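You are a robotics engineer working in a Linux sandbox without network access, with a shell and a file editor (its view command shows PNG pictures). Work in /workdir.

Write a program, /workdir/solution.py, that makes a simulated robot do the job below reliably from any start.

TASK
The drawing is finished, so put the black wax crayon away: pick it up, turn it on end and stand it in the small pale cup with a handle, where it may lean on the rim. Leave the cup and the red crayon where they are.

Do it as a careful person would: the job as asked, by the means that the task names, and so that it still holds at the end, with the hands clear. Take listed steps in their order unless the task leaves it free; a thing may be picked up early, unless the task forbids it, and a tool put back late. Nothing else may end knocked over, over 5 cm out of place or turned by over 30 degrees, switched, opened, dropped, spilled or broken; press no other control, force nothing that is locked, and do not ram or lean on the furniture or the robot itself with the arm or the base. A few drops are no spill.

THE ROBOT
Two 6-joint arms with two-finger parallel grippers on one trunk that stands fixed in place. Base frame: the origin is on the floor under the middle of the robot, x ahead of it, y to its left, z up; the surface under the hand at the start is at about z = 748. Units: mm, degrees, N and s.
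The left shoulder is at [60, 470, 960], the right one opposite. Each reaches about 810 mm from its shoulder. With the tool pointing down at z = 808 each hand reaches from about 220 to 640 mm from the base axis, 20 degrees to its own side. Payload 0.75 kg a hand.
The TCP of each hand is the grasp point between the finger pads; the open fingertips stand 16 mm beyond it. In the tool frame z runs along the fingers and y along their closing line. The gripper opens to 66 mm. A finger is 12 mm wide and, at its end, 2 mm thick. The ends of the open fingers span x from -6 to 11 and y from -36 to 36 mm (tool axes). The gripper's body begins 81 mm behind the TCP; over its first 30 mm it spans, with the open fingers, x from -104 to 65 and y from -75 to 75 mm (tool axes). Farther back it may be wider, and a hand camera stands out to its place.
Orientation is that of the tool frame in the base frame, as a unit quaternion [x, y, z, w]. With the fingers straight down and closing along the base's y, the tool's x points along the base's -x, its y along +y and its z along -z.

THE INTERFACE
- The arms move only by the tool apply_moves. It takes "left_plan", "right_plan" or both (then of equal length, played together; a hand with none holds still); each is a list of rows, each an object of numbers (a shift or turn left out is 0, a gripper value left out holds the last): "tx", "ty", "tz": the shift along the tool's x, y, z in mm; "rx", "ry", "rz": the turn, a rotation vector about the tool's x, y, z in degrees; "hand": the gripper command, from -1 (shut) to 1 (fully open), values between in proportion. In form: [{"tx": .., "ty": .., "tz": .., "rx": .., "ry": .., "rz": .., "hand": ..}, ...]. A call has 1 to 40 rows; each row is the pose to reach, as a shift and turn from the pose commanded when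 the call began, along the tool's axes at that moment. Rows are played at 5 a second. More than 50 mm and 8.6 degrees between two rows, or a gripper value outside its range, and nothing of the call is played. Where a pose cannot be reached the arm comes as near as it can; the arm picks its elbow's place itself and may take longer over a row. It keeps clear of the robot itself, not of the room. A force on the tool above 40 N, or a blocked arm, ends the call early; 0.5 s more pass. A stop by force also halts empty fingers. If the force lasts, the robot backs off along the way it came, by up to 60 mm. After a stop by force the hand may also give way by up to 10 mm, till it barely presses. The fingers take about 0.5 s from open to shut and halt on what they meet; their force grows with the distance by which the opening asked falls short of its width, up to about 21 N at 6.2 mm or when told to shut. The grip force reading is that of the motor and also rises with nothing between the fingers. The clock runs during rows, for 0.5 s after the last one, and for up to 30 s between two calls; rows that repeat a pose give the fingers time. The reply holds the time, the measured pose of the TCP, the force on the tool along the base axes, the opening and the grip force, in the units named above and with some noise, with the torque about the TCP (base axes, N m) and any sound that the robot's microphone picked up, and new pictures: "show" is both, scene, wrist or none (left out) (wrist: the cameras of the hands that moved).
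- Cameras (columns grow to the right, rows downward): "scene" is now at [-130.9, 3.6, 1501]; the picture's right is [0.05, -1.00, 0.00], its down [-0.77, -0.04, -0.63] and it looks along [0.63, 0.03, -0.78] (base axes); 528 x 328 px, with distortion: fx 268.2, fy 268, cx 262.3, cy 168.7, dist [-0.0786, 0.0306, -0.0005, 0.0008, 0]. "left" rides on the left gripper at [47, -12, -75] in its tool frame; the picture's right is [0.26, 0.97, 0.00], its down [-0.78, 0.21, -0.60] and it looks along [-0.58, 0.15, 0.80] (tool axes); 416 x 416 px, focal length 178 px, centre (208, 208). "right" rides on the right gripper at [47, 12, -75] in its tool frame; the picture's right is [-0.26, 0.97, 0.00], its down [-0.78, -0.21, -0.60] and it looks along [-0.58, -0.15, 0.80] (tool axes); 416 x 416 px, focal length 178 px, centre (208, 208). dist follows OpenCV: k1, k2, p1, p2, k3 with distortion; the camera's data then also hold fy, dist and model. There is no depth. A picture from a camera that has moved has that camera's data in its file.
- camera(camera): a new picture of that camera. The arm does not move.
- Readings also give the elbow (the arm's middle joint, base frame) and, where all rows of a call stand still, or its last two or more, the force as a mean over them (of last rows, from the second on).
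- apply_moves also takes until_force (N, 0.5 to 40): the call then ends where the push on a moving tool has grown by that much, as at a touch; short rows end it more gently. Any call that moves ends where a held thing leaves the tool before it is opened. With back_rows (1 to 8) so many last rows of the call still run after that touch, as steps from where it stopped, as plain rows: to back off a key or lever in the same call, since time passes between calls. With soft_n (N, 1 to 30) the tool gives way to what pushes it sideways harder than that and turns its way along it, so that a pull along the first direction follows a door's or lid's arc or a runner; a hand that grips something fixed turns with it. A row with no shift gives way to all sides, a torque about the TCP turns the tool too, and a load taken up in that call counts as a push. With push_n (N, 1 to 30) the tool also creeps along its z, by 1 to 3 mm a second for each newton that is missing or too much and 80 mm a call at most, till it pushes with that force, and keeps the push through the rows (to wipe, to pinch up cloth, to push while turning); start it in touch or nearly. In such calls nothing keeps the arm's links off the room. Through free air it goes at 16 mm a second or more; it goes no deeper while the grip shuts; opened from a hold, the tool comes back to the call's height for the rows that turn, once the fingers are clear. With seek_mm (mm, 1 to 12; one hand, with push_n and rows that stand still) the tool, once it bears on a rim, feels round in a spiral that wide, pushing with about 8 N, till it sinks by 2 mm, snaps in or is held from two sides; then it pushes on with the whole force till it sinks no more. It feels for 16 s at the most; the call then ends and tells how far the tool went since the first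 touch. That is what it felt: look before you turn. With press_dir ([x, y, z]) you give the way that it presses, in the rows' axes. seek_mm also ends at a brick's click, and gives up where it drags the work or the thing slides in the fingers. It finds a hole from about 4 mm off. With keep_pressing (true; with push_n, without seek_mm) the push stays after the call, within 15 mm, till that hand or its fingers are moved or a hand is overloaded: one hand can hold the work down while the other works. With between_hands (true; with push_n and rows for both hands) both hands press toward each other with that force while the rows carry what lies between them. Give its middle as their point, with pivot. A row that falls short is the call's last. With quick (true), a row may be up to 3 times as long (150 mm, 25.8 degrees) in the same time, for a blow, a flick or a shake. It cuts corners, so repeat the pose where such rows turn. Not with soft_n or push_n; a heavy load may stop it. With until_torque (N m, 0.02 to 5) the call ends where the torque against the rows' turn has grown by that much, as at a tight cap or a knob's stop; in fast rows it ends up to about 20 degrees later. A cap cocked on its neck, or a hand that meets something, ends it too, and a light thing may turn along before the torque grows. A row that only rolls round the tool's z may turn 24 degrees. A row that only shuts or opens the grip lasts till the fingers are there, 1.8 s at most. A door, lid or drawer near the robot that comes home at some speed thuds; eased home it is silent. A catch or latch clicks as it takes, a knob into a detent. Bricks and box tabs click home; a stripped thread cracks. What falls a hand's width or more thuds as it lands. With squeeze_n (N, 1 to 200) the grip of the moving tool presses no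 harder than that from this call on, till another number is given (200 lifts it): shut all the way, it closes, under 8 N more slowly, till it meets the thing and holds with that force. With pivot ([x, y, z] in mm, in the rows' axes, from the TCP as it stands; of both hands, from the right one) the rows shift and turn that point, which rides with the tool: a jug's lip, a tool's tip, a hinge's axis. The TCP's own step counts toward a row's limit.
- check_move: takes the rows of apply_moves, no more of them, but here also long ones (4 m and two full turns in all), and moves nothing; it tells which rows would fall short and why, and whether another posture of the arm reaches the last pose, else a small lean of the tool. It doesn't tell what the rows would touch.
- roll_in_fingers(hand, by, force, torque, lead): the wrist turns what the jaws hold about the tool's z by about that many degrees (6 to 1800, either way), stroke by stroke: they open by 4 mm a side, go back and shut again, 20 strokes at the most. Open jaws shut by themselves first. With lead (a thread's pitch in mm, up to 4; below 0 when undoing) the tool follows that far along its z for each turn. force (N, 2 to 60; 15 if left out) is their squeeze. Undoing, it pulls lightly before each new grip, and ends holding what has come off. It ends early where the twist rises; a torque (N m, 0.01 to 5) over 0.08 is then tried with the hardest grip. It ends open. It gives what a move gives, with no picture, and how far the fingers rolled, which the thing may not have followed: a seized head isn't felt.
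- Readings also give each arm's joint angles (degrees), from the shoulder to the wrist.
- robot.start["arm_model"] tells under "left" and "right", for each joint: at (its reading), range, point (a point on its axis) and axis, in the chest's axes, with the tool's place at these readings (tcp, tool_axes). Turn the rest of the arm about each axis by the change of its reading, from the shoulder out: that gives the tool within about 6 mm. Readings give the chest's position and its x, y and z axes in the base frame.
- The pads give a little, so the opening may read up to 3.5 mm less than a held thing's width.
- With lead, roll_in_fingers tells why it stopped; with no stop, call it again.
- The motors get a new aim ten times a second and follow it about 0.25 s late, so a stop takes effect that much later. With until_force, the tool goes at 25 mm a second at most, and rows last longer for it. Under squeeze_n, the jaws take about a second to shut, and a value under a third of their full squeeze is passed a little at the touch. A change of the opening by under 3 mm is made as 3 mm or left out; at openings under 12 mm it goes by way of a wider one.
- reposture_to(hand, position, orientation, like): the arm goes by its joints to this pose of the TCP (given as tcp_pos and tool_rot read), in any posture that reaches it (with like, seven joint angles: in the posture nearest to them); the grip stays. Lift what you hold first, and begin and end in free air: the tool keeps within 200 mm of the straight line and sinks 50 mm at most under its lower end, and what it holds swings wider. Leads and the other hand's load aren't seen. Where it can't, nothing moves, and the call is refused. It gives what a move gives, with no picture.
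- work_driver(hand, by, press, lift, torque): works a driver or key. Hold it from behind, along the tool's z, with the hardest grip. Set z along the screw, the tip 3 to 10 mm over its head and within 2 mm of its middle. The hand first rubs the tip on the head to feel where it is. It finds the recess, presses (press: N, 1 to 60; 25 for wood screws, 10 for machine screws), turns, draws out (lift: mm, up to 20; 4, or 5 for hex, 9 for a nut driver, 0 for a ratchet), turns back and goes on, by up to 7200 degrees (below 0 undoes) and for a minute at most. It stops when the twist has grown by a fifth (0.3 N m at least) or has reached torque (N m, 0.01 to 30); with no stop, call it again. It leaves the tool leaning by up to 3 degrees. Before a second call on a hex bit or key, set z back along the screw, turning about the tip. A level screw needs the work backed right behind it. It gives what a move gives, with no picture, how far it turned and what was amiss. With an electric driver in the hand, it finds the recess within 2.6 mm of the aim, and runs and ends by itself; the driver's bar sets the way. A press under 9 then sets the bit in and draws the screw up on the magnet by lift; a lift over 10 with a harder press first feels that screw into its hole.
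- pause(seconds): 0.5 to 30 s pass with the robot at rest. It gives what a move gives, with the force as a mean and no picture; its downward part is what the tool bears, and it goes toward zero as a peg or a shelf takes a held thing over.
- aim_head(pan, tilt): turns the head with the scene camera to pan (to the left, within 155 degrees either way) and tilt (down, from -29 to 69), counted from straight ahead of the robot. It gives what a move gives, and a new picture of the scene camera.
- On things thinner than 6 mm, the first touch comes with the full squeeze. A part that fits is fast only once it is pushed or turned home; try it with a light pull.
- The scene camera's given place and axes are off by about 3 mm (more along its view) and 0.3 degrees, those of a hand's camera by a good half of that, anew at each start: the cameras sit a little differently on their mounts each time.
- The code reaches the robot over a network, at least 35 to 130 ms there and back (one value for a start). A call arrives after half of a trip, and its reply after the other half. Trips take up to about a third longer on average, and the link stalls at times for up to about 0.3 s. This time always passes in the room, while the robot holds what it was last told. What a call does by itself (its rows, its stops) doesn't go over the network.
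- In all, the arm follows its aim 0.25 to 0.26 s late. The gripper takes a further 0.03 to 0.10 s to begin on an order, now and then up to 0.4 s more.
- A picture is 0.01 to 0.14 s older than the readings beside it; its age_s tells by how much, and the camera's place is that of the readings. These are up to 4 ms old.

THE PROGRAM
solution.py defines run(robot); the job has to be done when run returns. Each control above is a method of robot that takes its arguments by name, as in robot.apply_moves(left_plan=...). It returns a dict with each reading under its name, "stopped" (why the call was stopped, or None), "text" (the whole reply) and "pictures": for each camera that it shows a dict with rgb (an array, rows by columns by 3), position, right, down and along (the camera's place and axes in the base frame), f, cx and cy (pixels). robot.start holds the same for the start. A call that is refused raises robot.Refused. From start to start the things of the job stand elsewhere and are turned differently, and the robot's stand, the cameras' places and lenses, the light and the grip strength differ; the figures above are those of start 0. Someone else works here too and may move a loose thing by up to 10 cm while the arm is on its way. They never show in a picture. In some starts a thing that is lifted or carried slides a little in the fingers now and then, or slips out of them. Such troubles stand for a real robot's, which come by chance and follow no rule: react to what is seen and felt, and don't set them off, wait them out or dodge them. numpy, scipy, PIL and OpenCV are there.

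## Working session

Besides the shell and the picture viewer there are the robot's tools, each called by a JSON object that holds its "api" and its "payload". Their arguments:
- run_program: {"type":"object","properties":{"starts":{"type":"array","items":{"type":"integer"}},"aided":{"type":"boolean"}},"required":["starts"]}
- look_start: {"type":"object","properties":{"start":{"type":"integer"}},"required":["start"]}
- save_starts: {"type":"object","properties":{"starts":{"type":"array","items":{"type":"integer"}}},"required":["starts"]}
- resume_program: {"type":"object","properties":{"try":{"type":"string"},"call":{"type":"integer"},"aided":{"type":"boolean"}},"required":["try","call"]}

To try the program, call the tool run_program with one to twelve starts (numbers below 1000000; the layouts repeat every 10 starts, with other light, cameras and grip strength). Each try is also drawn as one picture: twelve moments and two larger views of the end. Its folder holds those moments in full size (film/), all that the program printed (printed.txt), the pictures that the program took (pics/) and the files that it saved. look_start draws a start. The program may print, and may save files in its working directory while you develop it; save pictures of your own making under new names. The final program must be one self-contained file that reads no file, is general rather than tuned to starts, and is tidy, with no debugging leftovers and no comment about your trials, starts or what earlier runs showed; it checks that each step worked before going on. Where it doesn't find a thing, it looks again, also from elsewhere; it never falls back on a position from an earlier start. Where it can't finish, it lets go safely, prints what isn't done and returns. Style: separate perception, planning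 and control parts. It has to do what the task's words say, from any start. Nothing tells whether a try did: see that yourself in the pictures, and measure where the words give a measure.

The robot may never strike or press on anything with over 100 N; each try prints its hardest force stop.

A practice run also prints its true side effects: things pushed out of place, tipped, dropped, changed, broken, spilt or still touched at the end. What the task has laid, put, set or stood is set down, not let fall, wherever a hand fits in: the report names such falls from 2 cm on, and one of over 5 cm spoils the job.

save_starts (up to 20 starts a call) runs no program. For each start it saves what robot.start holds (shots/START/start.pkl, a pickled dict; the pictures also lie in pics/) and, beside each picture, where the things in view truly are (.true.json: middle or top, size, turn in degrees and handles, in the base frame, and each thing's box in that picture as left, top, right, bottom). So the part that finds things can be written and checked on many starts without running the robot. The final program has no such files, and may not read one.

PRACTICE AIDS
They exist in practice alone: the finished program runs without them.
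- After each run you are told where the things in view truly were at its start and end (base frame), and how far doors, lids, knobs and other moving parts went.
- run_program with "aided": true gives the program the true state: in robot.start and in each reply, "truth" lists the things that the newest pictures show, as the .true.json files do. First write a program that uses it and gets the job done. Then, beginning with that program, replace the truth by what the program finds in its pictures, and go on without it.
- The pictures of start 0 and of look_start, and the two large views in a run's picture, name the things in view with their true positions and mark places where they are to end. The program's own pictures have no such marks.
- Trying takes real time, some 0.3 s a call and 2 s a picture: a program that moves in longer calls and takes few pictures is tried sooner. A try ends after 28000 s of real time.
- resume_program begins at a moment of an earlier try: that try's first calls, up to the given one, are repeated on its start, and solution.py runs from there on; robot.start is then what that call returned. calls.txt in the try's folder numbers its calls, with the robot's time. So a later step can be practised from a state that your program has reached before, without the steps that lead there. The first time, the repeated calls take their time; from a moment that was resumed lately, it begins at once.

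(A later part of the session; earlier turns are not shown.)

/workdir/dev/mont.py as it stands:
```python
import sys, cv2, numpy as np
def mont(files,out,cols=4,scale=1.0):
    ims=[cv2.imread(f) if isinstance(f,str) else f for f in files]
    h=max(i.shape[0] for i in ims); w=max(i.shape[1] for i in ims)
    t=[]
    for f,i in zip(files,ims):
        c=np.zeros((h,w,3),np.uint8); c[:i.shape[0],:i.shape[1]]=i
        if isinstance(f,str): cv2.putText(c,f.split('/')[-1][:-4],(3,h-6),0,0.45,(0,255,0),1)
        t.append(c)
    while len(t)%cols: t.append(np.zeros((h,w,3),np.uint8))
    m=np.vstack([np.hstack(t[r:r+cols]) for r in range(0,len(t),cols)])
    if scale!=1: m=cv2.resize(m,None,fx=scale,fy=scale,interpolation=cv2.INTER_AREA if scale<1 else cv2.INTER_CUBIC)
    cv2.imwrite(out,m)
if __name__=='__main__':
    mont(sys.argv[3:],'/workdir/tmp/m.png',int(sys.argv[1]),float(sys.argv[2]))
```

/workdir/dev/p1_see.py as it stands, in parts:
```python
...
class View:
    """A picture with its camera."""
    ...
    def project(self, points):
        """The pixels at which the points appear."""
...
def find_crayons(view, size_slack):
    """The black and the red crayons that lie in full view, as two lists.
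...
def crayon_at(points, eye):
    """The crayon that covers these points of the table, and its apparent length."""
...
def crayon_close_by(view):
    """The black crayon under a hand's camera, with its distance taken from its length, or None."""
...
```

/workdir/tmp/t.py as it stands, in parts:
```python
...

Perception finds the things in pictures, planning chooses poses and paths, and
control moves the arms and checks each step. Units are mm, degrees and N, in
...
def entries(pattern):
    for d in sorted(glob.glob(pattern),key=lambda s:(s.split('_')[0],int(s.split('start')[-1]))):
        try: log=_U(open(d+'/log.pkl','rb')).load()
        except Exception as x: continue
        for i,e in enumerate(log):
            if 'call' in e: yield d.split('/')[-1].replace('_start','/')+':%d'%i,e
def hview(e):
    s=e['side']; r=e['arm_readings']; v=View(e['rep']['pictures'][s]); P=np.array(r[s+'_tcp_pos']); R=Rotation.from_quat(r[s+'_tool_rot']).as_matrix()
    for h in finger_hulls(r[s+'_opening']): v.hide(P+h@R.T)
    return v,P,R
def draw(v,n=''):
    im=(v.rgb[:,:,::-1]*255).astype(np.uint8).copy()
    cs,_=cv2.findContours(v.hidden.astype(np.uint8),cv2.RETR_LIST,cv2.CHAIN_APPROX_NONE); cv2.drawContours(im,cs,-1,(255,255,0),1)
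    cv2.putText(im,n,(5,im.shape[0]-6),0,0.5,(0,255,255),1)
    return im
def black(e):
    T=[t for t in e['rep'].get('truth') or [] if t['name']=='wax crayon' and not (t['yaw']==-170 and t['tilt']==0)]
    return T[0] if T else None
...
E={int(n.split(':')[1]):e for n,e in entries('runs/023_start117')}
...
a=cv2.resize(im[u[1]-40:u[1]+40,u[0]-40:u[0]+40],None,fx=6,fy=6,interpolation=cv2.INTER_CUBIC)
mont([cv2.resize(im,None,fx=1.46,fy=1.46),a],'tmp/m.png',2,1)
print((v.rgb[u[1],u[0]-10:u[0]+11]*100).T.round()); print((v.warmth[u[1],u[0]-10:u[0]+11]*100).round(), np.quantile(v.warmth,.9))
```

{"api": "run_program", "payload": {"starts": [120,121,122,123,124,125,126,127,128,129,131,134], "aided": true}}

```text
start 120: the program ran to its end; ended at 108 s after 87 calls; force stops 1, the hardest at 40 N; side effects: none; picture: runs/024_start120/film.png
truly, at the start (base frame, mm): wax crayon middle [301.0, -27.0, 753.0], turned 77.0 degrees; espresso cup top [415.0, 116.0, 755.0], turned 92.0 degrees; espresso cup middle [414.0, 133.0, 777.0], turned 92.0 degrees; wax crayon middle [340.0, -318.0, 753.0], turned -170.0 degrees; cut glass vase middle [770.0, -5.0, 866.0], turned 90.0 degrees
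truly, at the end (base frame, mm): wax crayon middle [417.0, 118.0, 788.0], turned -126.0 degrees; espresso cup top [415.0, 116.0, 755.0], turned 92.0 degrees; wax crayon middle [340.0, -318.0, 753.0], turned -170.0 degrees; espresso cup middle [414.0, 133.0, 777.0], turned 92.0 degrees
HOOK turn
Looking again: the fingers didn't meet the table beside the crayon.
Looking again: stopped in row 1 (right hand): the force on the tool passed its limit at 40 N (the readings are from after the stop); the commanded pose is now the measured one.
The black crayon stands in the cup.

start 121: the program ran to its end; ended at 112 s after 80 calls; force stops 0; side effects: none; picture: runs/024_start121/film.png
truly, at the start (base frame, mm): wax crayon middle [376.0, -103.0, 753.0], turned 47.0 degrees; espresso cup top [248.0, 45.0, 755.0], turned -120.0 degrees; espresso cup middle [239.0, 30.0, 777.0], turned -120.0 degrees; wax crayon middle [343.0, -301.0, 753.0], turned -170.0 degrees
truly, at the end (base frame, mm): wax crayon middle [239.0, 60.0, 797.0], turned 66.0 degrees; espresso cup top [248.0, 45.0, 755.0], turned -120.0 degrees; wax crayon middle [343.0, -301.0, 753.0], turned -170.0 degrees
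HOOK drop_travel
Looking again: the crayon has left the fingers.
The black crayon stands in the cup.

start 122: the program ran to its end; ended at 999 s after 579 calls; force stops 0; side effects: wax crayon on the floor; wax crayon was dropped, not set down; picture: runs/024_start122/film.png
truly, at the start (base frame, mm): wax crayon middle [457.0, 60.0, 753.0], turned -11.0 degrees; espresso cup top [387.0, 352.0, 755.0], turned -103.0 degrees; espresso cup middle [383.0, 335.0, 777.0], turned -103.0 degrees
truly, at the end (base frame, mm): espresso cup top [387.0, 352.0, 755.0], turned -103.0 degrees; espresso cup middle [383.0, 335.0, 777.0], turned -103.0 degrees; wax crayon middle [340.0, -78.0, 753.0], turned -170.0 degrees
HOOK drop_travel
Looking again: the crayon has left the fingers.
Looking again: the crayon wasn't found.
Looking again: the crayon wasn't found.
Looking again: the crayon wasn't found.
Looking again: the crayon wasn't found.
Looking again: the crayon wasn't found.
Looking again: the crayon wasn't found.
Looking again: the crayon wasn't found.
Looking again: the crayon wasn't found.
Looking again: the crayon wasn't found.
Looking again: the crayon wasn't found.
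Looking again: the crayon wasn't found.
Looking again: the crayon wasn't found.
Looking again: the crayon wasn't found.
Not done: the black crayon doesn't stand in the cup.

start 123: the program ran to its end; ended at 803 s after 432 calls; force stops 0; side effects: none; picture: runs/024_start123/film.png
truly, at the start (base frame, mm): wax crayon middle [307.0, -80.0, 753.0], turned -111.0 degrees; espresso cup top [458.0, -12.0, 755.0], turned -62.0 degrees; wax crayon middle [471.0, -251.0, 753.0], turned -170.0 degrees; espresso cup middle [466.0, -27.0, 777.0], turned -62.0 degrees
truly, at the end (base frame, mm): wax crayon middle [219.0, -94.0, 754.0], turned 78.0 degrees; espresso cup top [458.0, -12.0, 755.0], turned -62.0 degrees; wax crayon middle [471.0, -251.0, 753.0], turned -170.0 degrees
HOOK drop_travel
Looking again: the crayon isn't where it was seen.
Looking again: the crayon isn't where it was seen.
Looking again: the crayon isn't where it was seen.
Looking again: the crayon isn't where it was seen.
Looking again: the crayon isn't where it was seen.
Looking again: the crayon wasn't found.
Looking again: the crayon isn't where it was seen.
Looking again: the crayon isn't where it was seen.
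Looking again: the crayon isn't where it was seen.
Looking again: the crayon isn't where it was seen.
Looking again: the crayon wasn't found.
Looking again: the crayon isn't where it was seen.
Looking again: the crayon isn't where it was seen.
Looking again: the crayon isn't where it was seen.
Not done: the black crayon doesn't stand in the cup.

start 124: the program ran to its end; ended at 112 s after 83 calls; force stops 0; side effects: none; picture: runs/024_start124/film.png
truly, at the start (base frame, mm): wax crayon middle [330.0, -246.0, 753.0], turned -69.0 degrees; espresso cup top [277.0, 10.0, 755.0], turned -150.0 degrees; espresso cup middle [262.0, 1.0, 777.0], turned -150.0 degrees; wax crayon middle [340.0, -328.0, 753.0], turned -170.0 degrees
truly, at the end (base frame, mm): wax crayon middle [268.0, 21.0, 794.0], turned 14.0 degrees; espresso cup top [277.0, 10.0, 755.0], turned -150.0 degrees; wax crayon middle [340.0, -328.0, 753.0], turned -170.0 degrees
HOOK drop_travel
Looking again: the crayon has left the fingers.
The black crayon stands in the cup.

start 125: the program ran to its end; ended at 305 s after 206 calls; force stops 0; side effects: none; picture: runs/024_start125/film.png
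truly, at the start (base frame, mm): wax crayon middle [270.0, 131.0, 753.0], turned 34.0 degrees; espresso cup top [376.0, 91.0, 755.0], turned 24.0 degrees; wax crayon middle [340.0, -92.0, 753.0], turned -170.0 degrees; espresso cup middle [392.0, 98.0, 777.0], turned 24.0 degrees
truly, at the end (base frame, mm): wax crayon middle [393.0, 100.0, 796.0], turned 162.0 degrees; espresso cup middle [393.0, 99.0, 777.0], turned 24.0 degrees; wax crayon middle [340.0, -92.0, 753.0], turned -170.0 degrees
HOOK drop_cup1
Looking again: the crayon has left the fingers.
Looking again: the fingers didn't meet the table beside the crayon.
Looking again: the fingers didn't meet the table beside the crayon.
Looking again: the fingers didn't meet the table beside the crayon.
Looking again: the fingers didn't meet the table beside the crayon.
Looking again: the fingers didn't meet the table beside the crayon.
Looking again: the fingers didn't meet the table beside the crayon.
The black crayon stands in the cup.

start 126: the program ran to its end; ended at 57 s after 41 calls; force stops 0; side effects: none; picture: runs/024_start126/film.png
truly, at the start (base frame, mm): wax crayon middle [269.0, -49.0, 753.0], turned 60.0 degrees; espresso cup top [403.0, 84.0, 755.0], turned 22.0 degrees; espresso cup middle [419.0, 91.0, 777.0], turned 22.0 degrees; wax crayon middle [390.0, -165.0, 753.0], turned -170.0 degrees
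truly, at the end (base frame, mm): wax crayon middle [403.0, 87.0, 788.0], turned 122.0 degrees; espresso cup top [403.0, 84.0, 755.0], turned 22.0 degrees; wax crayon middle [390.0, -165.0, 753.0], turned -170.0 degrees; espresso cup middle [419.0, 91.0, 777.0], turned 22.0 degrees
HOOK drop_cup1
Looking again: the crayon has left the fingers.
The black crayon stands in the cup.

start 127: the program ran to its end; ended at 100 s after 77 calls; force stops 0; side effects: none; picture: runs/024_start127/film.png
truly, at the start (base frame, mm): wax crayon middle [384.0, -207.0, 753.0], turned 124.0 degrees; espresso cup top [286.0, 110.0, 755.0], turned 147.0 degrees; wax crayon middle [340.0, -293.0, 753.0], turned -170.0 degrees; espresso cup middle [271.0, 120.0, 777.0], turned 147.0 degrees; mixed bouquet middle [771.0, 10.0, 1038.0], turned 90.0 degrees
truly, at the end (base frame, mm): wax crayon middle [290.0, 92.0, 795.0], turned -114.0 degrees; wax crayon middle [340.0, -293.0, 753.0], turned -170.0 degrees; espresso cup middle [284.0, 115.0, 777.0], turned 149.0 degrees
HOOK drop_cup1
Looking again: the crayon has left the fingers.
The black crayon stands in the cup.

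start 128: the program ran to its end; ended at 141 s after 88 calls; force stops 0; side effects: none; picture: runs/024_start128/film.png
truly, at the start (base frame, mm): wax crayon middle [375.0, 50.0, 753.0], turned -135.0 degrees; espresso cup top [356.0, 210.0, 755.0], turned -19.0 degrees; wax crayon middle [340.0, -52.0, 753.0], turned -170.0 degrees; espresso cup middle [373.0, 204.0, 777.0], turned -19.0 degrees; mixed bouquet middle [771.0, 10.0, 1038.0], turned 90.0 degrees
truly, at the end (base frame, mm): wax crayon middle [357.0, 203.0, 797.0], turned 25.0 degrees; espresso cup top [356.0, 210.0, 755.0], turned -19.0 degrees; espresso cup middle [373.0, 204.0, 777.0], turned -19.0 degrees
HOOK drop_travel
Looking again: the crayon has left the fingers.
The black crayon stands in the cup.

start 129: the program ran to its end; ended at 81 s after 62 calls; force stops 0; side effects: none; picture: runs/024_start129/film.png
truly, at the start (base frame, mm): wax crayon middle [306.0, -14.0, 753.0], turned -14.0 degrees; espresso cup top [328.0, 117.0, 755.0], turned -92.0 degrees; espresso cup middle [327.0, 100.0, 777.0], turned -92.0 degrees; wax crayon middle [309.0, -301.0, 753.0], turned -170.0 degrees
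truly, at the end (base frame, mm): wax crayon middle [332.0, 117.0, 788.0], turned 126.0 degrees; espresso cup top [328.0, 117.0, 755.0], turned -92.0 degrees; wax crayon middle [309.0, -301.0, 753.0], turned -170.0 degrees; espresso cup middle [327.0, 99.0, 777.0], turned -92.0 degrees
HOOK turn
The black crayon stands in the cup.

start 131: the program ran to its end; ended at 610 s after 350 calls; force stops 0; side effects: none; picture: runs/024_start131/film.png
truly, at the start (base frame, mm): wax crayon middle [376.0, -103.0, 753.0], turned 47.0 degrees; espresso cup middle [239.0, 30.0, 777.0], turned -120.0 degrees; wax crayon middle [343.0, -301.0, 753.0], turned -170.0 degrees
truly, at the end (base frame, mm): wax crayon middle [220.0, -56.0, 754.0], turned -166.0 degrees; espresso cup top [247.0, 45.0, 755.0], turned -120.0 degrees; wax crayon middle [343.0, -301.0, 753.0], turned -170.0 degrees
HOOK drop_travel
Looking again: the crayon has left the fingers.
Looking again: the crayon isn't where it was seen.
Looking again: the crayon isn't where it was seen.
Looking again: the crayon wasn't found.
Looking again: no hand can get at the crayon.
Looking again: no hand can get at the crayon.
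Looking again: the crayon wasn't found.
Looking again: no hand can get at the crayon.
Looking again: the crayon isn't where it was seen.
Looking again: the crayon wasn't found.
Looking again: the crayon isn't where it was seen.
Looking again: the fingers didn't meet the table beside the crayon.
Looking again: no hand can get at the crayon.
Not done: the black crayon doesn't stand in the cup.

start 134: the program ran to its end; ended at 77 s after 52 calls; force stops 0; side effects: none; picture: runs/024_start134/film.png
truly, at the start (base frame, mm): wax crayon middle [330.0, -246.0, 753.0], turned -69.0 degrees; espresso cup top [277.0, 10.0, 755.0], turned -150.0 degrees; espresso cup middle [262.0, 1.0, 777.0], turned -150.0 degrees; wax crayon middle [340.0, -328.0, 753.0], turned -170.0 degrees; cut glass vase middle [770.0, -55.0, 866.0], turned 90.0 degrees
truly, at the end (base frame, mm): wax crayon middle [279.0, -6.0, 797.0], turned 118.0 degrees; espresso cup top [277.0, 10.0, 755.0], turned -150.0 degrees; wax crayon middle [340.0, -328.0, 753.0], turned -170.0 degrees
HOOK drop_cup1
Looking again: the crayon isn't where it was seen.
Looking again: the crayon has left the fingers.
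The black crayon stands in the cup.
```

```bash
cd /workdir; ls -la runs/024_start{123,131,125,122}/log.pkl; grep -vE "check_move|scout|park" runs/024_start123/trace.txt | cut -c1-220 | head -70
```

```text
-rw-r--r-- 1 agent agent 86876839 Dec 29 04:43 runs/024_start122/log.pkl
-rw-r--r-- 1 agent agent 66874488 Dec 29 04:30 runs/024_start123/log.pkl
-rw-r--r-- 1 agent agent 24428225 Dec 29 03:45 runs/024_start125/log.pkl
-rw-r--r-- 1 agent agent 53211999 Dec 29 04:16 runs/024_start131/log.pkl
5 aim_head survey None 7.5 ([307.0, -80.0, 753.0], -111.0, 0) ([458.0, -12.0, 755.0], -62.0, None)
7 apply_moves travel<travel<fetch right 12.7 14 [359.6 -99.  858.7] F [-13.9 -13.7   0.2] o 65.9
8 camera look<come_down<fetch right None cr [307.4 -78.5 753.5] 159 ([307.0, -80.0, 753.0], -111.0, 0) ([458.0, -12.0, 755.0], -62.0, None)
9 apply_moves reach<come_down<fetch right 14.1 3 [327.3 -84.7 828.6] F [3.3 1.7 5.3] o 39.9
10 camera look<come_down<fetch right None cr [299.6 -80.  765. ] -18 ([260.0, -85.0, 754.0], -104.0, 28) ([458.0, -12.0, 755.0], -62.0, None)
14 aim_head survey None 20.2 ([219.0, -94.0, 754.0], 78.0, 138) ([458.0, -12.0, 755.0], -62.0, None)
15 aim_head survey None 22.1 ([219.0, -94.0, 754.0], 78.0, 138) ([458.0, -12.0, 755.0], -62.0, None)
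16 aim_head survey None 23.8 ([219.0, -94.0, 754.0], 78.0, 138) ([458.0, -12.0, 755.0], -62.0, None)
18 apply_moves travel<travel<look_into_cup right 28.0 15 [397.6 -57.5 901.3] F [ -7.1 -15.    1.5] o 65.9
19 camera look<look_into_cup right None ([219.0, -94.0, 754.0], 78.0, 138) ([458.0, -12.0, 755.0], -62.0, None)
28 apply_moves travel<travel<fetch right 45.6 14 [280.8 -97.4 857.2] F [-11.9 -13.9   0.3] o 65.9
29 camera look<come_down<fetch right None cr [215.4 -79.4 753.5] 166 ([219.0, -94.0, 754.0], 78.0, 138) ([458.0, -12.0, 755.0], -62.0, None)
30 apply_moves reach<come_down<fetch right 47.0 3 [243.8 -92.2 836.7] F [3.7 2.7 5.9] o 39.9
31 camera look<come_down<fetch right None cr [214.2 -91.9 775.3] -9 ([219.0, -94.0, 754.0], 78.0, 138) ([458.0, -12.0, 755.0], -62.0, None)
34 aim_head survey None 52.2 ([219.0, -94.0, 754.0], 78.0, 138) ([458.0, -12.0, 755.0], -62.0, None)
35 aim_head survey None 54.0 ([219.0, -94.0, 754.0], 78.0, 138) ([458.0, -12.0, 755.0], -62.0, None)
36 aim_head survey None 55.6 ([219.0, -94.0, 754.0], 78.0, 138) ([458.0, -12.0, 755.0], -62.0, None)
38 apply_moves travel<travel<look_into_cup left 60.5 18 [481.   70.2 907. ] F [-15.3   7.    1.6] o 65.9
39 camera look<look_into_cup left None ([219.0, -94.0, 754.0], 78.0, 138) ([458.0, -12.0, 755.0], -62.0, None)
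48 apply_moves travel<travel<fetch right 79.2 14 [269.6 -94.1 858.8] F [-10.1 -14.5   1.1] o 65.9
49 camera look<come_down<fetch right None cr [216.3 -79.1 753.5] 167 ([219.0, -94.0, 754.0], 78.0, 138) ([458.0, -12.0, 755.0], -62.0, None)
50 apply_moves reach<come_down<fetch right 80.6 3 [241.1 -94.6 834.2] F [3.  1.7 5.8] o 39.9
51 camera look<come_down<fetch right None cr [211.7 -94.2 771.4] -9 ([219.0, -94.0, 754.0], 78.0, 138) ([458.0, -12.0, 755.0], -62.0, None)
54 aim_head survey None 86.0 ([219.0, -94.0, 754.0], 78.0, 138) ([458.0, -12.0, 755.0], -62.0, None)
55 aim_head survey None 87.9 ([219.0, -94.0, 754.0], 78.0, 138) ([458.0, -12.0, 755.0], -62.0, None)
56 aim_head survey None 89.6 ([219.0, -94.0, 754.0], 78.0, 138) ([458.0, -12.0, 755.0], -62.0, None)
58 apply_moves travel<travel<look_into_cup right 94.1 16 [481.9 -89.2 903.2] F [-15.6  -8.7   1.6] o 65.9
59 camera look<look_into_cup right None ([219.0, -94.0, 754.0], 78.0, 138) ([458.0, -12.0, 755.0], -62.0, None)
91 apply_moves travel<travel<fetch right 161.5 16 [ 293.  -267.7  917.3] F [-10.1  -6.6  -0.6] o 65.9
92 apply_moves travel<travel<fetch right 165.1 15 [ 276.  -129.2  839.1] F [-10.2 -10.1   3.9] o 65.9
93 camera look<come_down<fetch right None cr [ 189.2 -111.4  753.5] 169 ([219.0, -94.0, 754.0], 78.0, 138) ([458.0, -12.0, 755.0], -62.0, None)
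97 aim_head survey None 174.2 ([219.0, -94.0, 754.0], 78.0, 138) ([458.0, -12.0, 755.0], -62.0, None)
98 aim_head survey None 176.1 ([219.0, -94.0, 754.0], 78.0, 138) ([458.0, -12.0, 755.0], -62.0, None)
99 aim_head survey None 177.8 ([219.0, -94.0, 754.0], 78.0, 138) ([458.0, -12.0, 755.0], -62.0, None)
101 apply_moves travel<travel<look_into_cup left 182.0 15 [404.9  52.  904.7] F [-5.  13.2  3.3] o 65.9
102 camera look<look_into_cup left None ([219.0, -94.0, 754.0], 78.0, 138) ([458.0, -12.0, 755.0], -62.0, None)
134 apply_moves travel<travel<fetch right 249.2 16 [ 284.8 -266.2  918.7] F [-9.1 -8.   0.2] o 65.9
135 apply_moves travel<travel<fetch right 252.8 15 [ 261.5 -126.3  850.4] F [ -8.4 -11.1   1.7] o 65.9
136 camera look<come_down<fetch right None cr [ 190.  -111.9  753.5] 169 ([219.0, -94.0, 754.0], 78.0, 138) ([458.0, -12.0, 755.0], -62.0, None)
140 aim_head survey None 262.1 ([219.0, -94.0, 754.0], 78.0, 138) ([458.0, -12.0, 755.0], -62.0, None)
141 aim_head survey None 263.9 ([219.0, -94.0, 754.0], 78.0, 138) ([458.0, -12.0, 755.0], -62.0, None)
142 aim_head survey None 265.6 ([219.0, -94.0, 754.0], 78.0, 138) ([458.0, -12.0, 755.0], -62.0, None)
144 apply_moves travel<travel<look_into_cup left 270.0 16 [483.5  67.4 904.1] F [-16.2   9.8   0.7] o 65.9
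145 camera look<look_into_cup left None ([219.0, -94.0, 754.0], 78.0, 138) ([458.0, -12.0, 755.0], -62.0, None)
182 aim_head survey None 335.9 ([219.0, -94.0, 754.0], 78.0, 138) ([458.0, -12.0, 755.0], -62.0, None)
183 aim_head survey None 337.7 ([219.0, -94.0, 754.0], 78.0, 138) ([458.0, -12.0, 755.0], -62.0, None)
184 aim_head survey None 339.4 ([219.0, -94.0, 754.0], 78.0, 138) ([458.0, -12.0, 755.0], -62.0, None)
186 apply_moves travel<travel<look_into_cup right 343.6 15 [393.5 -56.6 903.3] F [ -4.8 -15.1   3.9] o 65.9
187 camera look<look_into_cup right None ([219.0, -94.0, 754.0], 78.0, 138) ([458.0, -12.0, 755.0], -62.0, None)
196 apply_moves travel<travel<fetch right 361.7 14 [280.2 -97.7 856. ] F [-11.2 -13.5   1. ] o 65.9
197 camera look<come_down<fetch right None cr [217.4 -79.6 753.5] 166 ([219.0, -94.0, 754.0], 78.0, 138) ([458.0, -12.0, 755.0], -62.0, None)
198 apply_moves reach<come_down<fetch right 363.1 3 [247.2 -94.7 838.7] F [3.1 3.4 4.9] o 39.9
199 camera look<come_down<fetch right None cr [215.7 -92.  778.6] -9 ([219.0, -94.0, 754.0], 78.0, 138) ([458.0, -12.0, 755.0], -62.0, None)
202 aim_head survey None 368.4 ([219.0, -94.0, 754.0], 78.0, 138) ([458.0, -12.0, 755.0], -62.0, None)
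203 aim_head survey None 370.2 ([219.0, -94.0, 754.0], 78.0, 138) ([458.0, -12.0, 755.0], -62.0, None)
204 aim_head survey None 371.9 ([219.0, -94.0, 754.0], 78.0, 138) ([458.0, -12.0, 755.0], -62.0, None)
206 apply_moves travel<travel<look_into_cup left 376.6 18 [388.7 -42.  906.6] F [-5.5 23.5  1.2] o 65.9
207 camera look<look_into_cup left None ([219.0, -94.0, 754.0], 78.0, 138) ([458.0, -12.0, 755.0], -62.0, None)
216 apply_moves travel<travel<fetch right 395.1 14 [269.7 -93.2 859.9] F [-10.6 -13.5   0.1] o 65.9
217 camera look<come_down<fetch right None cr [216.6 -79.4 753.5] 167 ([219.0, -94.0, 754.0], 78.0, 138) ([458.0, -12.0, 755.0], -62.0, None)
218 apply_moves reach<come_down<fetch right 396.5 3 [241.7 -95.4 834.4] F [3.4 3.  5.6] o 39.9
219 camera look<come_down<fetch right None cr [211.7 -93.8 771.7] -9 ([219.0, -94.0, 754.0], 78.0, 138) ([458.0, -12.0, 755.0], -62.0, None)
222 aim_head survey None 401.8 ([219.0, -94.0, 754.0], 78.0, 138) ([458.0, -12.0, 755.0], -62.0, None)
223 aim_head survey None 403.7 ([219.0, -94.0, 754.0], 78.0, 138) ([458.0, -12.0, 755.0], -62.0, None)
224 aim_head survey None 405.4 ([219.0, -94.0, 754.0], 78.0, 138) ([458.0, -12.0, 755.0], -62.0, None)
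226 apply_moves travel<travel<look_into_cup right 410.2 17 [478.9 -90.  904.8] F [-15.   -6.4   3.1] o 65.9
227 camera look<look_into_cup right None ([219.0, -94.0, 754.0], 78.0, 138) ([458.0, -12.0, 755.0], -62.0, None)
259 apply_moves travel<travel<fetch right 477.5 16 [ 284.7 -266.3  917.5] F [-7.7 -6.2  1.2] o 65.9
260 apply_moves travel<travel<fetch right 481.1 15 [ 261.6 -126.   848.9] F [-10.  -11.6   1.9] o 65.9
261 camera look<come_down<fetch right None cr [ 190.2 -111.8  753.5] 169 ([219.0, -94.0, 754.0], 78.0, 138) ([458.0, -12.0, 755.0], -62.0, None)
```

```bash
cd /workdir && cat > dev/t_cr.py <<'E'
ims=[]
for spec in sys.argv[1:]:
    run,idx=spec.split(':'); E={int(n.split(':')[1]):e for n,e in entries('runs/'+run)}
    for i in map(int,idx.split(',')):
        e=E[i]; t=black(e)
        if e['call']=='aim_head':
            v=View(e['rep']['pictures']['scene']); u=v.project(np.array(t['centre'])).astype(int); im=(v.rgb[:,:,::-1]*255).astype(np.uint8)
            im=cv2.resize(im[u[1]-26:u[1]+26,u[0]-26:u[0]+26],None,fx=8,fy=8,interpolation=cv2.INTER_CUBIC); cv2.putText(im,spec[-20:].split(':')[0][-3:]+':%d'%i,(2,400),0,0.8,(255,255,0),2); ims.append(im); continue
        v,P,R=hview(e); im=draw(v,'%s:%d'%(run[-3:],i))
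        for pts in find_crayons(v,0.35)[0]:
            u=np.round(v.project(pts)).astype(int); m=np.zeros(v.hidden.shape,np.uint8); m[u[:,1],u[:,0]]=1
            cv2.drawContours(im,cv2.findContours(m,cv2.RETR_LIST,cv2.CHAIN_APPROX_NONE)[0],-1,(0,255,0),1)
        c=crayon_close_by(v); far=[crayon_at(p,v.position) for p in find_crayons(v,0.35)[0]]
        print(run,i,'aim',e['aim'],'close',c and (c.centre,round(c.heading)),'plane',[(a.centre,round(l)) for a,l in far],'true',t and t['centre'])
        ims.append(im)
mont(ims,'tmp/m.png',4,1)
E
cat dev/p0_head.py dev/p1_see.py dev/p2_plan.py dev/t_log.py dev/t_cr.py > tmp/t.py && python3 tmp/t.py 024_start123:8,10,14,29,31,49,51,93
```

```text
024_start123 8 aim [357.1 -97.4 856.4 159.2  22. ] close (array([299.6, -80. , 765. ]), -18) plane [(array([296.4, -79.9, 753.5]), 87)] true [307.0, -80.0, 753.0]
024_start123 10 aim [322.7 -86.7 822.3 162.   22. ] close (array([276.8, -87.3, 767.2]), -15) plane [(array([273.1, -89. , 753.5]), 89)] true [260.0, -85.0, 754.0]
024_start123 29 aim [277.8 -94.6 853.  166.3  28. ] close (array([214.2, -91.9, 775.3]), -9) plane [(array([206. , -92.9, 753.5]), 92)] true [219.0, -94.0, 754.0]
024_start123 31 aim [239.6 -93.6 830.6 171.   28. ] close (array([ 522.7, -279.9,  689.7]), -84) plane [(array([ 446. , -225.8,  753.5]), 59)] true [219.0, -94.0, 754.0]
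024_start123 49 aim [267.9 -91.4 856.4 166.6  22. ] close (array([211.7, -94.2, 771.4]), -9) plane [(array([207.1, -95.8, 753.5]), 90)] true [219.0, -94.0, 754.0]
024_start123 51 aim [236.7 -95.7 828.6 170.9  22. ] close None plane [] true [219.0, -94.0, 754.0]
024_start123 93 aim [ 275.  -127.9  836.2  349.1  -35. ] close None plane [] true [219.0, -94.0, 754.0]
```

View /workdir/tmp/m.png

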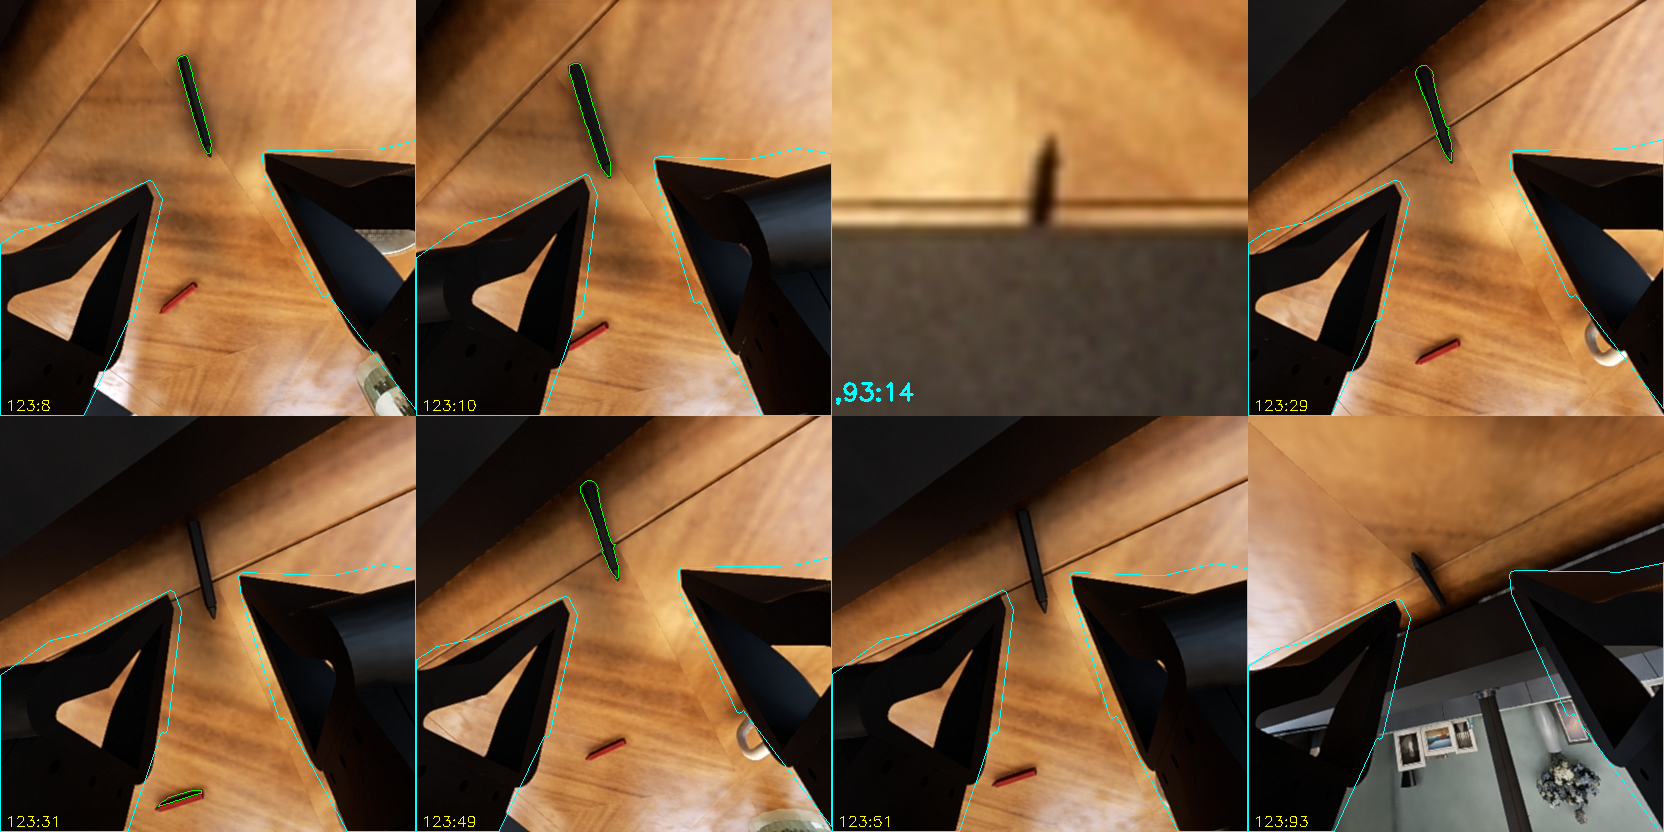

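```bash
cd /workdir && echo ==120; grep -vE "check_move|scout|park" runs/024_start120/trace.txt | cut -c1-200 | head -48; echo ==125; grep -vE "check_move|scout|park" runs/024_start125/trace.txt | cut -c1-200 | sed -n 26,64p;  echo ==131; grep -E "come_down|survey" runs/024_start131/trace.txt | grep -v "reach<" | cut -c1-200 | tail -n +10 | head -50
```

```text
==120
5 aim_head survey None 7.6 ([301.0, -27.0, 753.0], 77.0, 0) ([415.0, 116.0, 755.0], 92.0, None)
7 apply_moves travel<travel<fetch right 13.3 16 [354.  -32.6 862.4] F [-17.3 -21.8  -0.2] o 66.1
8 camera look<come_down<fetch right None cr [298.2 -22.3 753.5] 167 ([301.0, -27.0, 753.0], 77.0, 0) ([415.0, 116.0, 755.0], 92.0, None)
9 apply_moves reach<come_down<fetch right 14.8 4 [327.6 -36.6 793.5] F [5.3 6.  3.8] o 40.0
10 camera look<come_down<fetch right None cr [302.8 -32.  732.5] -15 ([301.0, -27.0, 753.0], 77.0, 0) ([415.0, 116.0, 755.0], 92.0, None)
11 apply_moves reach<come_down<fetch right 16.0 2 [328.1 -36.2 783.2] F [2.5 1.9 4.3] o 40.0
12 camera look<come_down<fetch right None cr [301.6 -29.5 743.7] -15 ([301.0, -27.0, 753.0], 77.0, 0) ([415.0, 116.0, 755.0], 92.0, None)
13 apply_moves reach<come_down<fetch right 17.1 2 [326.6 -36.4 765.7] F [3.4 3.8 5.7] o 40.0
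14 apply_moves touch_down<come_down<fetch right 18.3 3 [326.3 -36.6 762.3] F [1.6 0.6 5.2] o 40.0
15 apply_moves touch_down<come_down<fetch right 19.5 3 [326.5 -36.5 762. ] F [3.9 2.5 8.2] o 40.0
16 apply_moves touch_down<come_down<fetch right 20.7 3 [326.5 -36.4 762. ] F [-0.9 -1.6 10.7] o 40.3
17 apply_moves touch_down<come_down<fetch right 21.7 2 [326.6 -36.4 762. ] F [-0.3 -0.4  8.7] o 40.3
21 aim_head survey None 28.3 ([301.0, -27.0, 753.0], 77.0, 0) ([415.0, 116.0, 755.0], 92.0, None)
23 apply_moves travel<travel<fetch right 33.6 16 [361.2 -38.1 858.8] F [-21.1 -21.1  -0.8] o 66.1
24 camera look<come_down<fetch right None cr [298.1 -22.3 753.5] 167 ([301.0, -27.0, 753.0], 77.0, 0) ([415.0, 116.0, 755.0], 92.0, None)
25 apply_moves reach<come_down<fetch right 35.2 4 [330.1 -36.1 789.8] F [4.8 4.5 3.9] o 40.0
26 camera look<come_down<fetch right None cr [300.9 -32.2 727.5] -15 ([301.0, -27.0, 753.0], 77.0, 0) ([415.0, 116.0, 755.0], 92.0, None)
27 apply_moves reach<come_down<fetch right 36.3 2 [329.2 -36.2 781.5] F [3.7 3.8 4.5] o 40.0
28 camera look<come_down<fetch right None cr [300.9 -29.4 742.6] -15 ([301.0, -27.0, 753.0], 77.0, 0) ([415.0, 116.0, 755.0], 92.0, None)
29 apply_moves reach<come_down<fetch right 37.5 2 [327.7 -37.8 762.7] F [-1.6 -2.7  4.9] o 40.0
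30 apply_moves touch_down<come_down<fetch right 38.7 3 [327.5 -38.  761. ] F [-7.2 -9.6  7.4] o 40.3
31 apply_moves touch_down<come_down<fetch right 39.9 3 [327.5 -37.9 761. ] F [ -8.9 -12.4  10.4] o 40.6
32 apply_moves touch_down<come_down<fetch right 41.1 3 [327.7 -37.7 760.9] F [-16.9 -19.9  14.9] o 40.9
33 apply_moves touch_down<come_down<fetch right 42.3 3 [327.8 -37.5 760.9] F [-12.5 -15.3  16.9] o 41.2
34 apply_moves touch_down<come_down<fetch right 43.5 3 [327.7 -37.5 760.9] F [-13.4 -18.2  20.6] o 41.4
35 apply_moves touch_down<come_down<fetch right 44.5 2 [327.7 -37.6 760.9] F [-13.2 -15.2  16.3] o 41.4
36 apply_moves grip<pick_up<fetch right 45.3 4 [327.7 -39.6 760.5] F [ 0.4  1.1 -1. ] o 18.2 stops so far: 1, the hardest at 40 N stopped in row 1 (right hand): the force on the tool passed its limit 
40 aim_head survey None 51.9 ([295.0, -44.0, 754.0], -105.0, 100) ([415.0, 116.0, 755.0], 92.0, None)
42 apply_moves travel<travel<fetch right 56.9 15 [331.1 -53.3 862.2] F [-13.  -18.   -0.2] o 65.5 stops so far: 1, the hardest at 40 N
43 camera look<come_down<fetch right None cr [292.8 -39.5 753.5] 166 ([295.0, -44.0, 754.0], -105.0, 100) ([415.0, 116.0, 755.0], 92.0, None)
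44 apply_moves reach<come_down<fetch right 58.5 4 [327.1 -50.7 800. ] F [2.8 3.6 4.8] o 39.5 stops so far: 1, the hardest at 40 N
45 apply_moves reach<come_down<fetch right 59.5 2 [321.7 -57.5 788.5] F [4.7 6.7 2.3] o 39.5 stops so far: 1, the hardest at 40 N
46 camera look<come_down<fetch right None cr [300.6 -49.  733.3] -17 ([295.0, -44.0, 754.0], -105.0, 100) ([415.0, 116.0, 755.0], 92.0, None)
47 apply_moves reach<come_down<fetch right 60.6 2 [321.2 -56.1 783.7] F [-10.9 -15.5   3.7] o 39.5 stops so far: 1, the hardest at 40 N
48 camera look<come_down<fetch right None cr [297.  -45.2 744.7] -17 ([295.0, -44.0, 754.0], -105.0, 100) ([415.0, 116.0, 755.0], 92.0, None)
49 apply_moves reach<come_down<fetch right 61.7 2 [321.4 -51.6 768. ] F [-7.2 -9.9  5.1] o 39.5 stops so far: 1, the hardest at 40 N
50 apply_moves touch_down<come_down<fetch right 62.9 3 [321.1 -51.5 765.5] F [ -8.9 -12.3   4.8] o 39.5 stops so far: 1, the hardest at 40 N
51 apply_moves touch_down<come_down<fetch right 64.1 3 [322.1 -50.4 764.1] F [-3.5 -5.3  4.6] o 39.5 stops so far: 1, the hardest at 40 N
52 apply_moves touch_down<come_down<fetch right 65.3 3 [322.2 -50.1 762.8] F [-3.6 -6.2  8.2] o 39.8 stops so far: 1, the hardest at 40 N
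53 apply_moves touch_down<come_down<fetch right 66.5 3 [322.3 -50.  762.8] F [-5.7 -9.  11.7] o 40.0 stops so far: 1, the hardest at 40 N
54 apply_moves touch_down<come_down<fetch right 67.5 2 [322.3 -49.9 762.8] F [-1.6 -3.   9.8] o 40.3 stops so far: 1, the hardest at 40 N
55 apply_moves grip<pick_up<pick_up<fetch right 69.1 4 [322.3 -51.5 762.4] F [-0.1 -3.8  9.4] o 9.5 stops so far: 1, the hardest at 40 N
56 apply_moves pick_up<pick_up<fetch right 70.7 5 [332.5 -60.2 851.9] F [-1.5 -2.1 -8.1] o 9.5 stops so far: 1, the hardest at 40 N
57 camera look<pick_up<pick_up<fetch right None ([305.0, -53.0, 844.0], -98.0, 103) ([415.0, 116.0, 755.0], 92.0, None)
59 apply_moves travel<travel<deliver<deliver right 75.3 18 [374.1  46.3 901.2] F [2.2 7.1 1.2] o 9.5 stops so far: 1, the hardest at 40 N
60 camera look<steer_into_cup<steer_into_cup<deliver<deliver right None ([388.0, 42.0, 871.0], -128.0, 89) ([415.0, 116.0, 755.0], 92.0, None)
61 apply_moves reach<go_to<settle_at<steer_into_cup<steer_into_cup<deliver<deliver right 77.6 4 [387.  109.1 893.8] F [ -6.7 -17.6   5.3] o 9.5 stops so far: 1, the hardest at 40 N
62 camera look<settle_at<steer_into_cup<steer_into_cup<deliver<deliver right None cup [410.8 138.8 805.4] ([400.0, 105.0, 863.0], -128.0, 89) ([415.0, 116.0, 755.0], 92.0, None)
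==125
35 camera look<come_down<fetch right None cr [415.7  26.5 753.5] -128 ([422.0, 33.0, 754.0], -38.0, 31)
36 apply_moves reach<come_down<fetch right 52.2 4 [408.5   1.9 795.5] F [-10.2 -13.    4.1] o 39.9
37 camera look<come_down<fetch right None cr [426.4  22.8 733.9] -126 ([422.0, 33.0, 754.0], -38.0, 31) ([376.0, 91.0, 755.0], 24.0, None)
38 apply_moves reach<come_down<fetch right 53.3 2 [408.9   3.9 781.5] F [-1.1 -0.2  4.1] o 39.9
39 camera look<come_down<fetch right None cr [423.8  23.5 740.4] -126 ([422.0, 33.0, 754.0], -38.0, 31) ([376.0, 91.0, 755.0], 24.0, None)
40 apply_moves reach<come_down<fetch right 54.4 2 [407.6   1.4 765.3] F [2.1 3.7 5.1] o 39.9
41 apply_moves touch_down<come_down<fetch right 55.5 3 [407.1   0.7 761.1] F [-0.6 -1.1  6.2] o 39.9
42 apply_moves touch_down<come_down<fetch right 56.7 3 [407.1   0.8 760.3] F [-1.8 -1.2  7.8] o 39.9
43 apply_moves touch_down<come_down<fetch right 57.9 3 [407.5   1.1 760.3] F [-5.4 -6.5 10.4] o 39.9
44 apply_moves touch_down<come_down<fetch right 58.9 2 [407.5   1.1 760.2] F [-3.4 -2.7  9.8] o 39.9
49 aim_head survey None 70.6 ([422.0, 33.0, 754.0], -38.0, 31) ([376.0, 91.0, 755.0], 24.0, None)
51 apply_moves travel<travel<fetch right 76.7 20 [ 345.3 -218.6  924.8] F [ -8.4 -11.   -0.7] o 66.1
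52 apply_moves travel<travel<fetch right 81.0 19 [370.1 -22.3 855.8] F [ -9.2 -12.7   3. ] o 66.1
53 camera look<come_down<fetch right None cr [415.7  26.5 753.5] -128 ([422.0, 33.0, 754.0], -38.0, 31)
54 apply_moves reach<come_down<fetch right 82.5 4 [411.5   1.4 794.6] F [-11.3 -15.9   3.3] o 39.9
55 camera look<come_down<fetch right None cr [426.3  22.9 733.4] -126 ([422.0, 33.0, 754.0], -38.0, 31) ([376.0, 91.0, 755.0], 24.0, None)
56 apply_moves reach<come_down<fetch right 83.7 2 [411.3   3.5 782. ] F [3.6 3.7 5.3] o 39.9
57 camera look<come_down<fetch right None cr [423.5  23.6 739.6] -126 ([422.0, 33.0, 754.0], -38.0, 31) ([376.0, 91.0, 755.0], 24.0, None)
58 apply_moves reach<come_down<fetch right 84.7 2 [405.5   2.6 763.1] F [2.6 3.3 5.5] o 39.9
59 apply_moves touch_down<come_down<fetch right 85.9 3 [404.8   2.2 760.9] F [2.2 2.9 4.9] o 39.9
60 apply_moves touch_down<come_down<fetch right 87.1 3 [405.    2.4 760.2] F [1.4 1.1 9.3] o 39.9
61 apply_moves touch_down<come_down<fetch right 88.2 3 [405.    2.4 760.1] F [-2.3 -4.4 12.3] o 40.3
62 apply_moves touch_down<come_down<fetch right 89.2 2 [405.    2.4 760.1] F [-3.6 -3.9  9.9] o 40.3
67 aim_head survey None 101.0 ([422.0, 33.0, 754.0], -38.0, 31) ([376.0, 91.0, 755.0], 24.0, None)
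69 apply_moves travel<travel<fetch right 107.9 20 [ 350.  -213.7  926.5] F [ -9.5 -10.8  -1.2] o 66.1
70 apply_moves travel<travel<fetch right 112.2 19 [376.3 -14.6 859.2] F [-10.1 -14.    2.6] o 66.1
71 camera look<come_down<fetch right None cr [415.7  26.5 753.5] -128 ([422.0, 33.0, 754.0], -38.0, 31)
72 apply_moves reach<come_down<fetch right 113.8 4 [408.7  -0.1 799. ] F [-11.3 -15.    3.5] o 39.9
73 camera look<come_down<fetch right None cr [423.4  21.5 738.1] -126 ([422.0, 33.0, 754.0], -38.0, 31) ([376.0, 91.0, 755.0], 24.0, None)
74 apply_moves reach<come_down<fetch right 114.9 2 [409.2   1.  782.1] F [ -6.6 -12.3   5.2] o 39.9
75 camera look<come_down<fetch right None cr [422.2  23.2 741.2] -126 ([422.0, 33.0, 754.0], -38.0, 31) ([376.0, 91.0, 755.0], 24.0, None)
76 apply_moves reach<come_down<fetch right 116.0 2 [405.9   3.4 764. ] F [-6.1 -9.6  6.2] o 39.9
77 apply_moves touch_down<come_down<fetch right 117.2 3 [405.9   3.6 761.4] F [ -7.9 -12.2   7.9] o 39.9
78 apply_moves touch_down<come_down<fetch right 118.4 3 [406.7   4.9 761.5] F [ -9.5 -14.7  10.5] o 40.3
79 apply_moves touch_down<come_down<fetch right 119.5 3 [406.9   5.2 761.5] F [ -8.6 -11.9   9.7] o 40.3
80 apply_moves touch_down<come_down<fetch right 120.5 2 [407.    5.4 761.5] F [ -9.1 -14.1   8. ] o 40.3
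85 aim_head survey None 132.3 ([422.0, 33.0, 754.0], -38.0, 31) ([376.0, 91.0, 755.0], 24.0, None)
87 apply_moves travel<travel<fetch right 139.1 22 [380.3 -28.3 858.6] F [ -9.5 -12.3   2.5] o 66.1
88 camera look<come_down<fetch right None cr [415.7  26.5 753.5] -128 ([422.0, 33.0, 754.0], -38.0, 31) ([376.0, 91.0, 755.0], 24.0, None)
==131
19 apply_moves touch_down<come_down<fetch right 23.4 3 [ 393.8 -121.8  765.3] F [-4.8 -6.8 12.1] o 40.7
20 apply_moves touch_down<come_down<fetch right 24.4 2 [ 393.8 -121.8  765.2] F [-1.9 -3.8  8.5] o 40.7
33 aim_head survey None 46.4 ([290.0, 34.0, 754.0], -161.0, 1) ([248.0, 45.0, 755.0], -120.0, None)
34 aim_head survey None 48.1 ([290.0, 34.0, 754.0], -161.0, 1) ([248.0, 45.0, 755.0], -120.0, None)
35 aim_head survey None 49.7 ([290.0, 34.0, 754.0], -161.0, 1) ([248.0, 45.0, 755.0], -120.0, None)
50 camera look<come_down<fetch right None cr [290.3  27.5 753.5] 109 ([290.0, 34.0, 754.0], -161.0, 1) ([248.0, 45.0, 755.0], -120.0, None)
52 camera look<come_down<fetch right None cr [281.7  34.2 754.3] 113 ([290.0, 34.0, 754.0], -161.0, 1) ([248.0, 45.0, 755.0], -120.0, None)
56 aim_head survey None 91.7 ([290.0, 34.0, 754.0], -161.0, 1) ([248.0, 45.0, 755.0], -120.0, None)
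57 aim_head survey None 93.5 ([290.0, 34.0, 754.0], -161.0, 1) ([248.0, 45.0, 755.0], -120.0, None)
58 aim_head survey None 95.2 ([290.0, 34.0, 754.0], -161.0, 1) ([248.0, 45.0, 755.0], -120.0, None)
71 camera look<come_down<fetch right None cr [290.3  27.1 753.5] 109 ([290.0, 34.0, 754.0], -161.0, 1) ([248.0, 45.0, 755.0], -120.0, None)
73 camera look<come_down<fetch right None cr [284.5  30.4 751. ] 112 ([290.0, 34.0, 754.0], -161.0, 1) ([248.0, 45.0, 755.0], -120.0, None)
77 aim_head survey None 133.7 ([290.0, 34.0, 754.0], -161.0, 1) ([248.0, 45.0, 755.0], -120.0, None)
78 aim_head survey None 135.4 ([290.0, 34.0, 754.0], -161.0, 1) ([248.0, 45.0, 755.0], -120.0, None)
79 aim_head survey None 137.1 ([290.0, 34.0, 754.0], -161.0, 1) ([248.0, 45.0, 755.0], -120.0, None)
119 aim_head survey None 208.4 ([290.0, 34.0, 754.0], -161.0, 1) ([248.0, 45.0, 755.0], -120.0, None)
120 aim_head survey None 210.2 ([290.0, 34.0, 754.0], -161.0, 1) ([248.0, 45.0, 755.0], -120.0, None)
121 aim_head survey None 211.9 ([290.0, 34.0, 754.0], -161.0, 1) ([248.0, 45.0, 755.0], -120.0, None)
134 aim_head survey None 236.8 ([290.0, 34.0, 754.0], -161.0, 1) ([248.0, 45.0, 755.0], -120.0, None)
135 aim_head survey None 238.5 ([290.0, 34.0, 754.0], -161.0, 1) ([248.0, 45.0, 755.0], -120.0, None)
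136 aim_head survey None 240.1 ([290.0, 34.0, 754.0], -161.0, 1) ([248.0, 45.0, 755.0], -120.0, None)
147 aim_head survey None 262.1 ([290.0, 34.0, 754.0], -161.0, 1) ([248.0, 45.0, 755.0], -120.0, None)
148 aim_head survey None 263.8 ([290.0, 34.0, 754.0], -161.0, 1) ([248.0, 45.0, 755.0], -120.0, None)
149 aim_head survey None 265.4 ([290.0, 34.0, 754.0], -161.0, 1) ([248.0, 45.0, 755.0], -120.0, None)
189 aim_head survey None 335.9 ([290.0, 34.0, 754.0], -161.0, 1) ([248.0, 45.0, 755.0], -120.0, None)
190 aim_head survey None 337.6 ([290.0, 34.0, 754.0], -161.0, 1) ([248.0, 45.0, 755.0], -120.0, None)
191 aim_head survey None 339.2 ([290.0, 34.0, 754.0], -161.0, 1) ([248.0, 45.0, 755.0], -120.0, None)
202 aim_head survey None 362.1 ([290.0, 34.0, 754.0], -161.0, 1) ([248.0, 45.0, 755.0], -120.0, None)
203 aim_head survey None 363.9 ([290.0, 34.0, 754.0], -161.0, 1) ([248.0, 45.0, 755.0], -120.0, None)
204 aim_head survey None 365.5 ([290.0, 34.0, 754.0], -161.0, 1) ([248.0, 45.0, 755.0], -120.0, None)
219 camera look<come_down<fetch right None cr [290.3  27.1 753.5] 109 ([290.0, 34.0, 754.0], -161.0, 1) ([248.0, 45.0, 755.0], -120.0, None)
221 camera look<come_down<fetch right None cr [284.2  31.6 744.3] 111 ([290.0, 34.0, 754.0], -161.0, 1) ([248.0, 45.0, 755.0], -120.0, None)
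225 aim_head survey None 404.9 ([290.0, 34.0, 754.0], -161.0, 1) ([248.0, 45.0, 755.0], -120.0, None)
226 aim_head survey None 406.7 ([290.0, 34.0, 754.0], -161.0, 1) ([248.0, 45.0, 755.0], -120.0, None)
227 aim_head survey None 408.4 ([290.0, 34.0, 754.0], -161.0, 1) ([248.0, 45.0, 755.0], -120.0, None)
269 aim_head survey None 483.4 ([290.0, 34.0, 754.0], -161.0, 1) ([248.0, 45.0, 755.0], -120.0, None)
270 aim_head survey None 485.1 ([290.0, 34.0, 754.0], -161.0, 1) ([248.0, 45.0, 755.0], -120.0, None)
271 aim_head survey None 486.7 ([290.0, 34.0, 754.0], -161.0, 1) ([248.0, 45.0, 755.0], -120.0, None)
284 camera look<come_down<fetch right None cr [291.2  27.3 753.5] 109 ([290.0, 34.0, 754.0], -161.0, 1) ([248.0, 45.0, 755.0], -120.0, None)
286 camera look<come_down<fetch right None cr [287.5  32.9 744.6] -69 ([290.0, 34.0, 754.0], -161.0, 1) ([248.0, 45.0, 755.0], -120.0, None)
288 camera look<come_down<fetch right None cr [289.6  32.5 753.9] -69 ([290.0, 34.0, 754.0], -161.0, 1) ([248.0, 45.0, 755.0], -120.0, None)
290 apply_moves touch_down<come_down<fetch right 519.2 3 [296.9  17.1 775.6] F [-2.4 -3.1  5.2] o 39.5
291 apply_moves touch_down<come_down<fetch right 520.3 3 [297.   16.8 773. ] F [-4.5 -5.9  4.4] o 39.5
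292 apply_moves touch_down<come_down<fetch right 521.5 3 [297.1  16.8 770.1] F [-4.1 -6.   4.9] o 39.5
293 apply_moves touch_down<come_down<fetch right 522.7 3 [297.3  17.1 768.5] F [-2.9 -4.2  5.3] o 39.5
294 apply_moves touch_down<come_down<fetch right 523.8 3 [297.4  17.1 766.1] F [-1.9 -3.5  4.6] o 39.5
295 apply_moves touch_down<come_down<fetch right 525.0 3 [297.3  17.  764.8] F [-3.  -6.9  8.7] o 39.9
296 apply_moves touch_down<come_down<fetch right 526.1 3 [297.5  17.1 764.8] F [-2.9 -7.5 11.6] o 40.3
297 apply_moves touch_down<come_down<fetch right 527.1 2 [297.5  17.1 764.8] F [-4.5 -8.5  7.6] o 40.3
309 aim_head survey None 543.9 ([304.0, -5.0, 754.0], -160.0, 7) ([247.0, 45.0, 755.0], -120.0, None)
```

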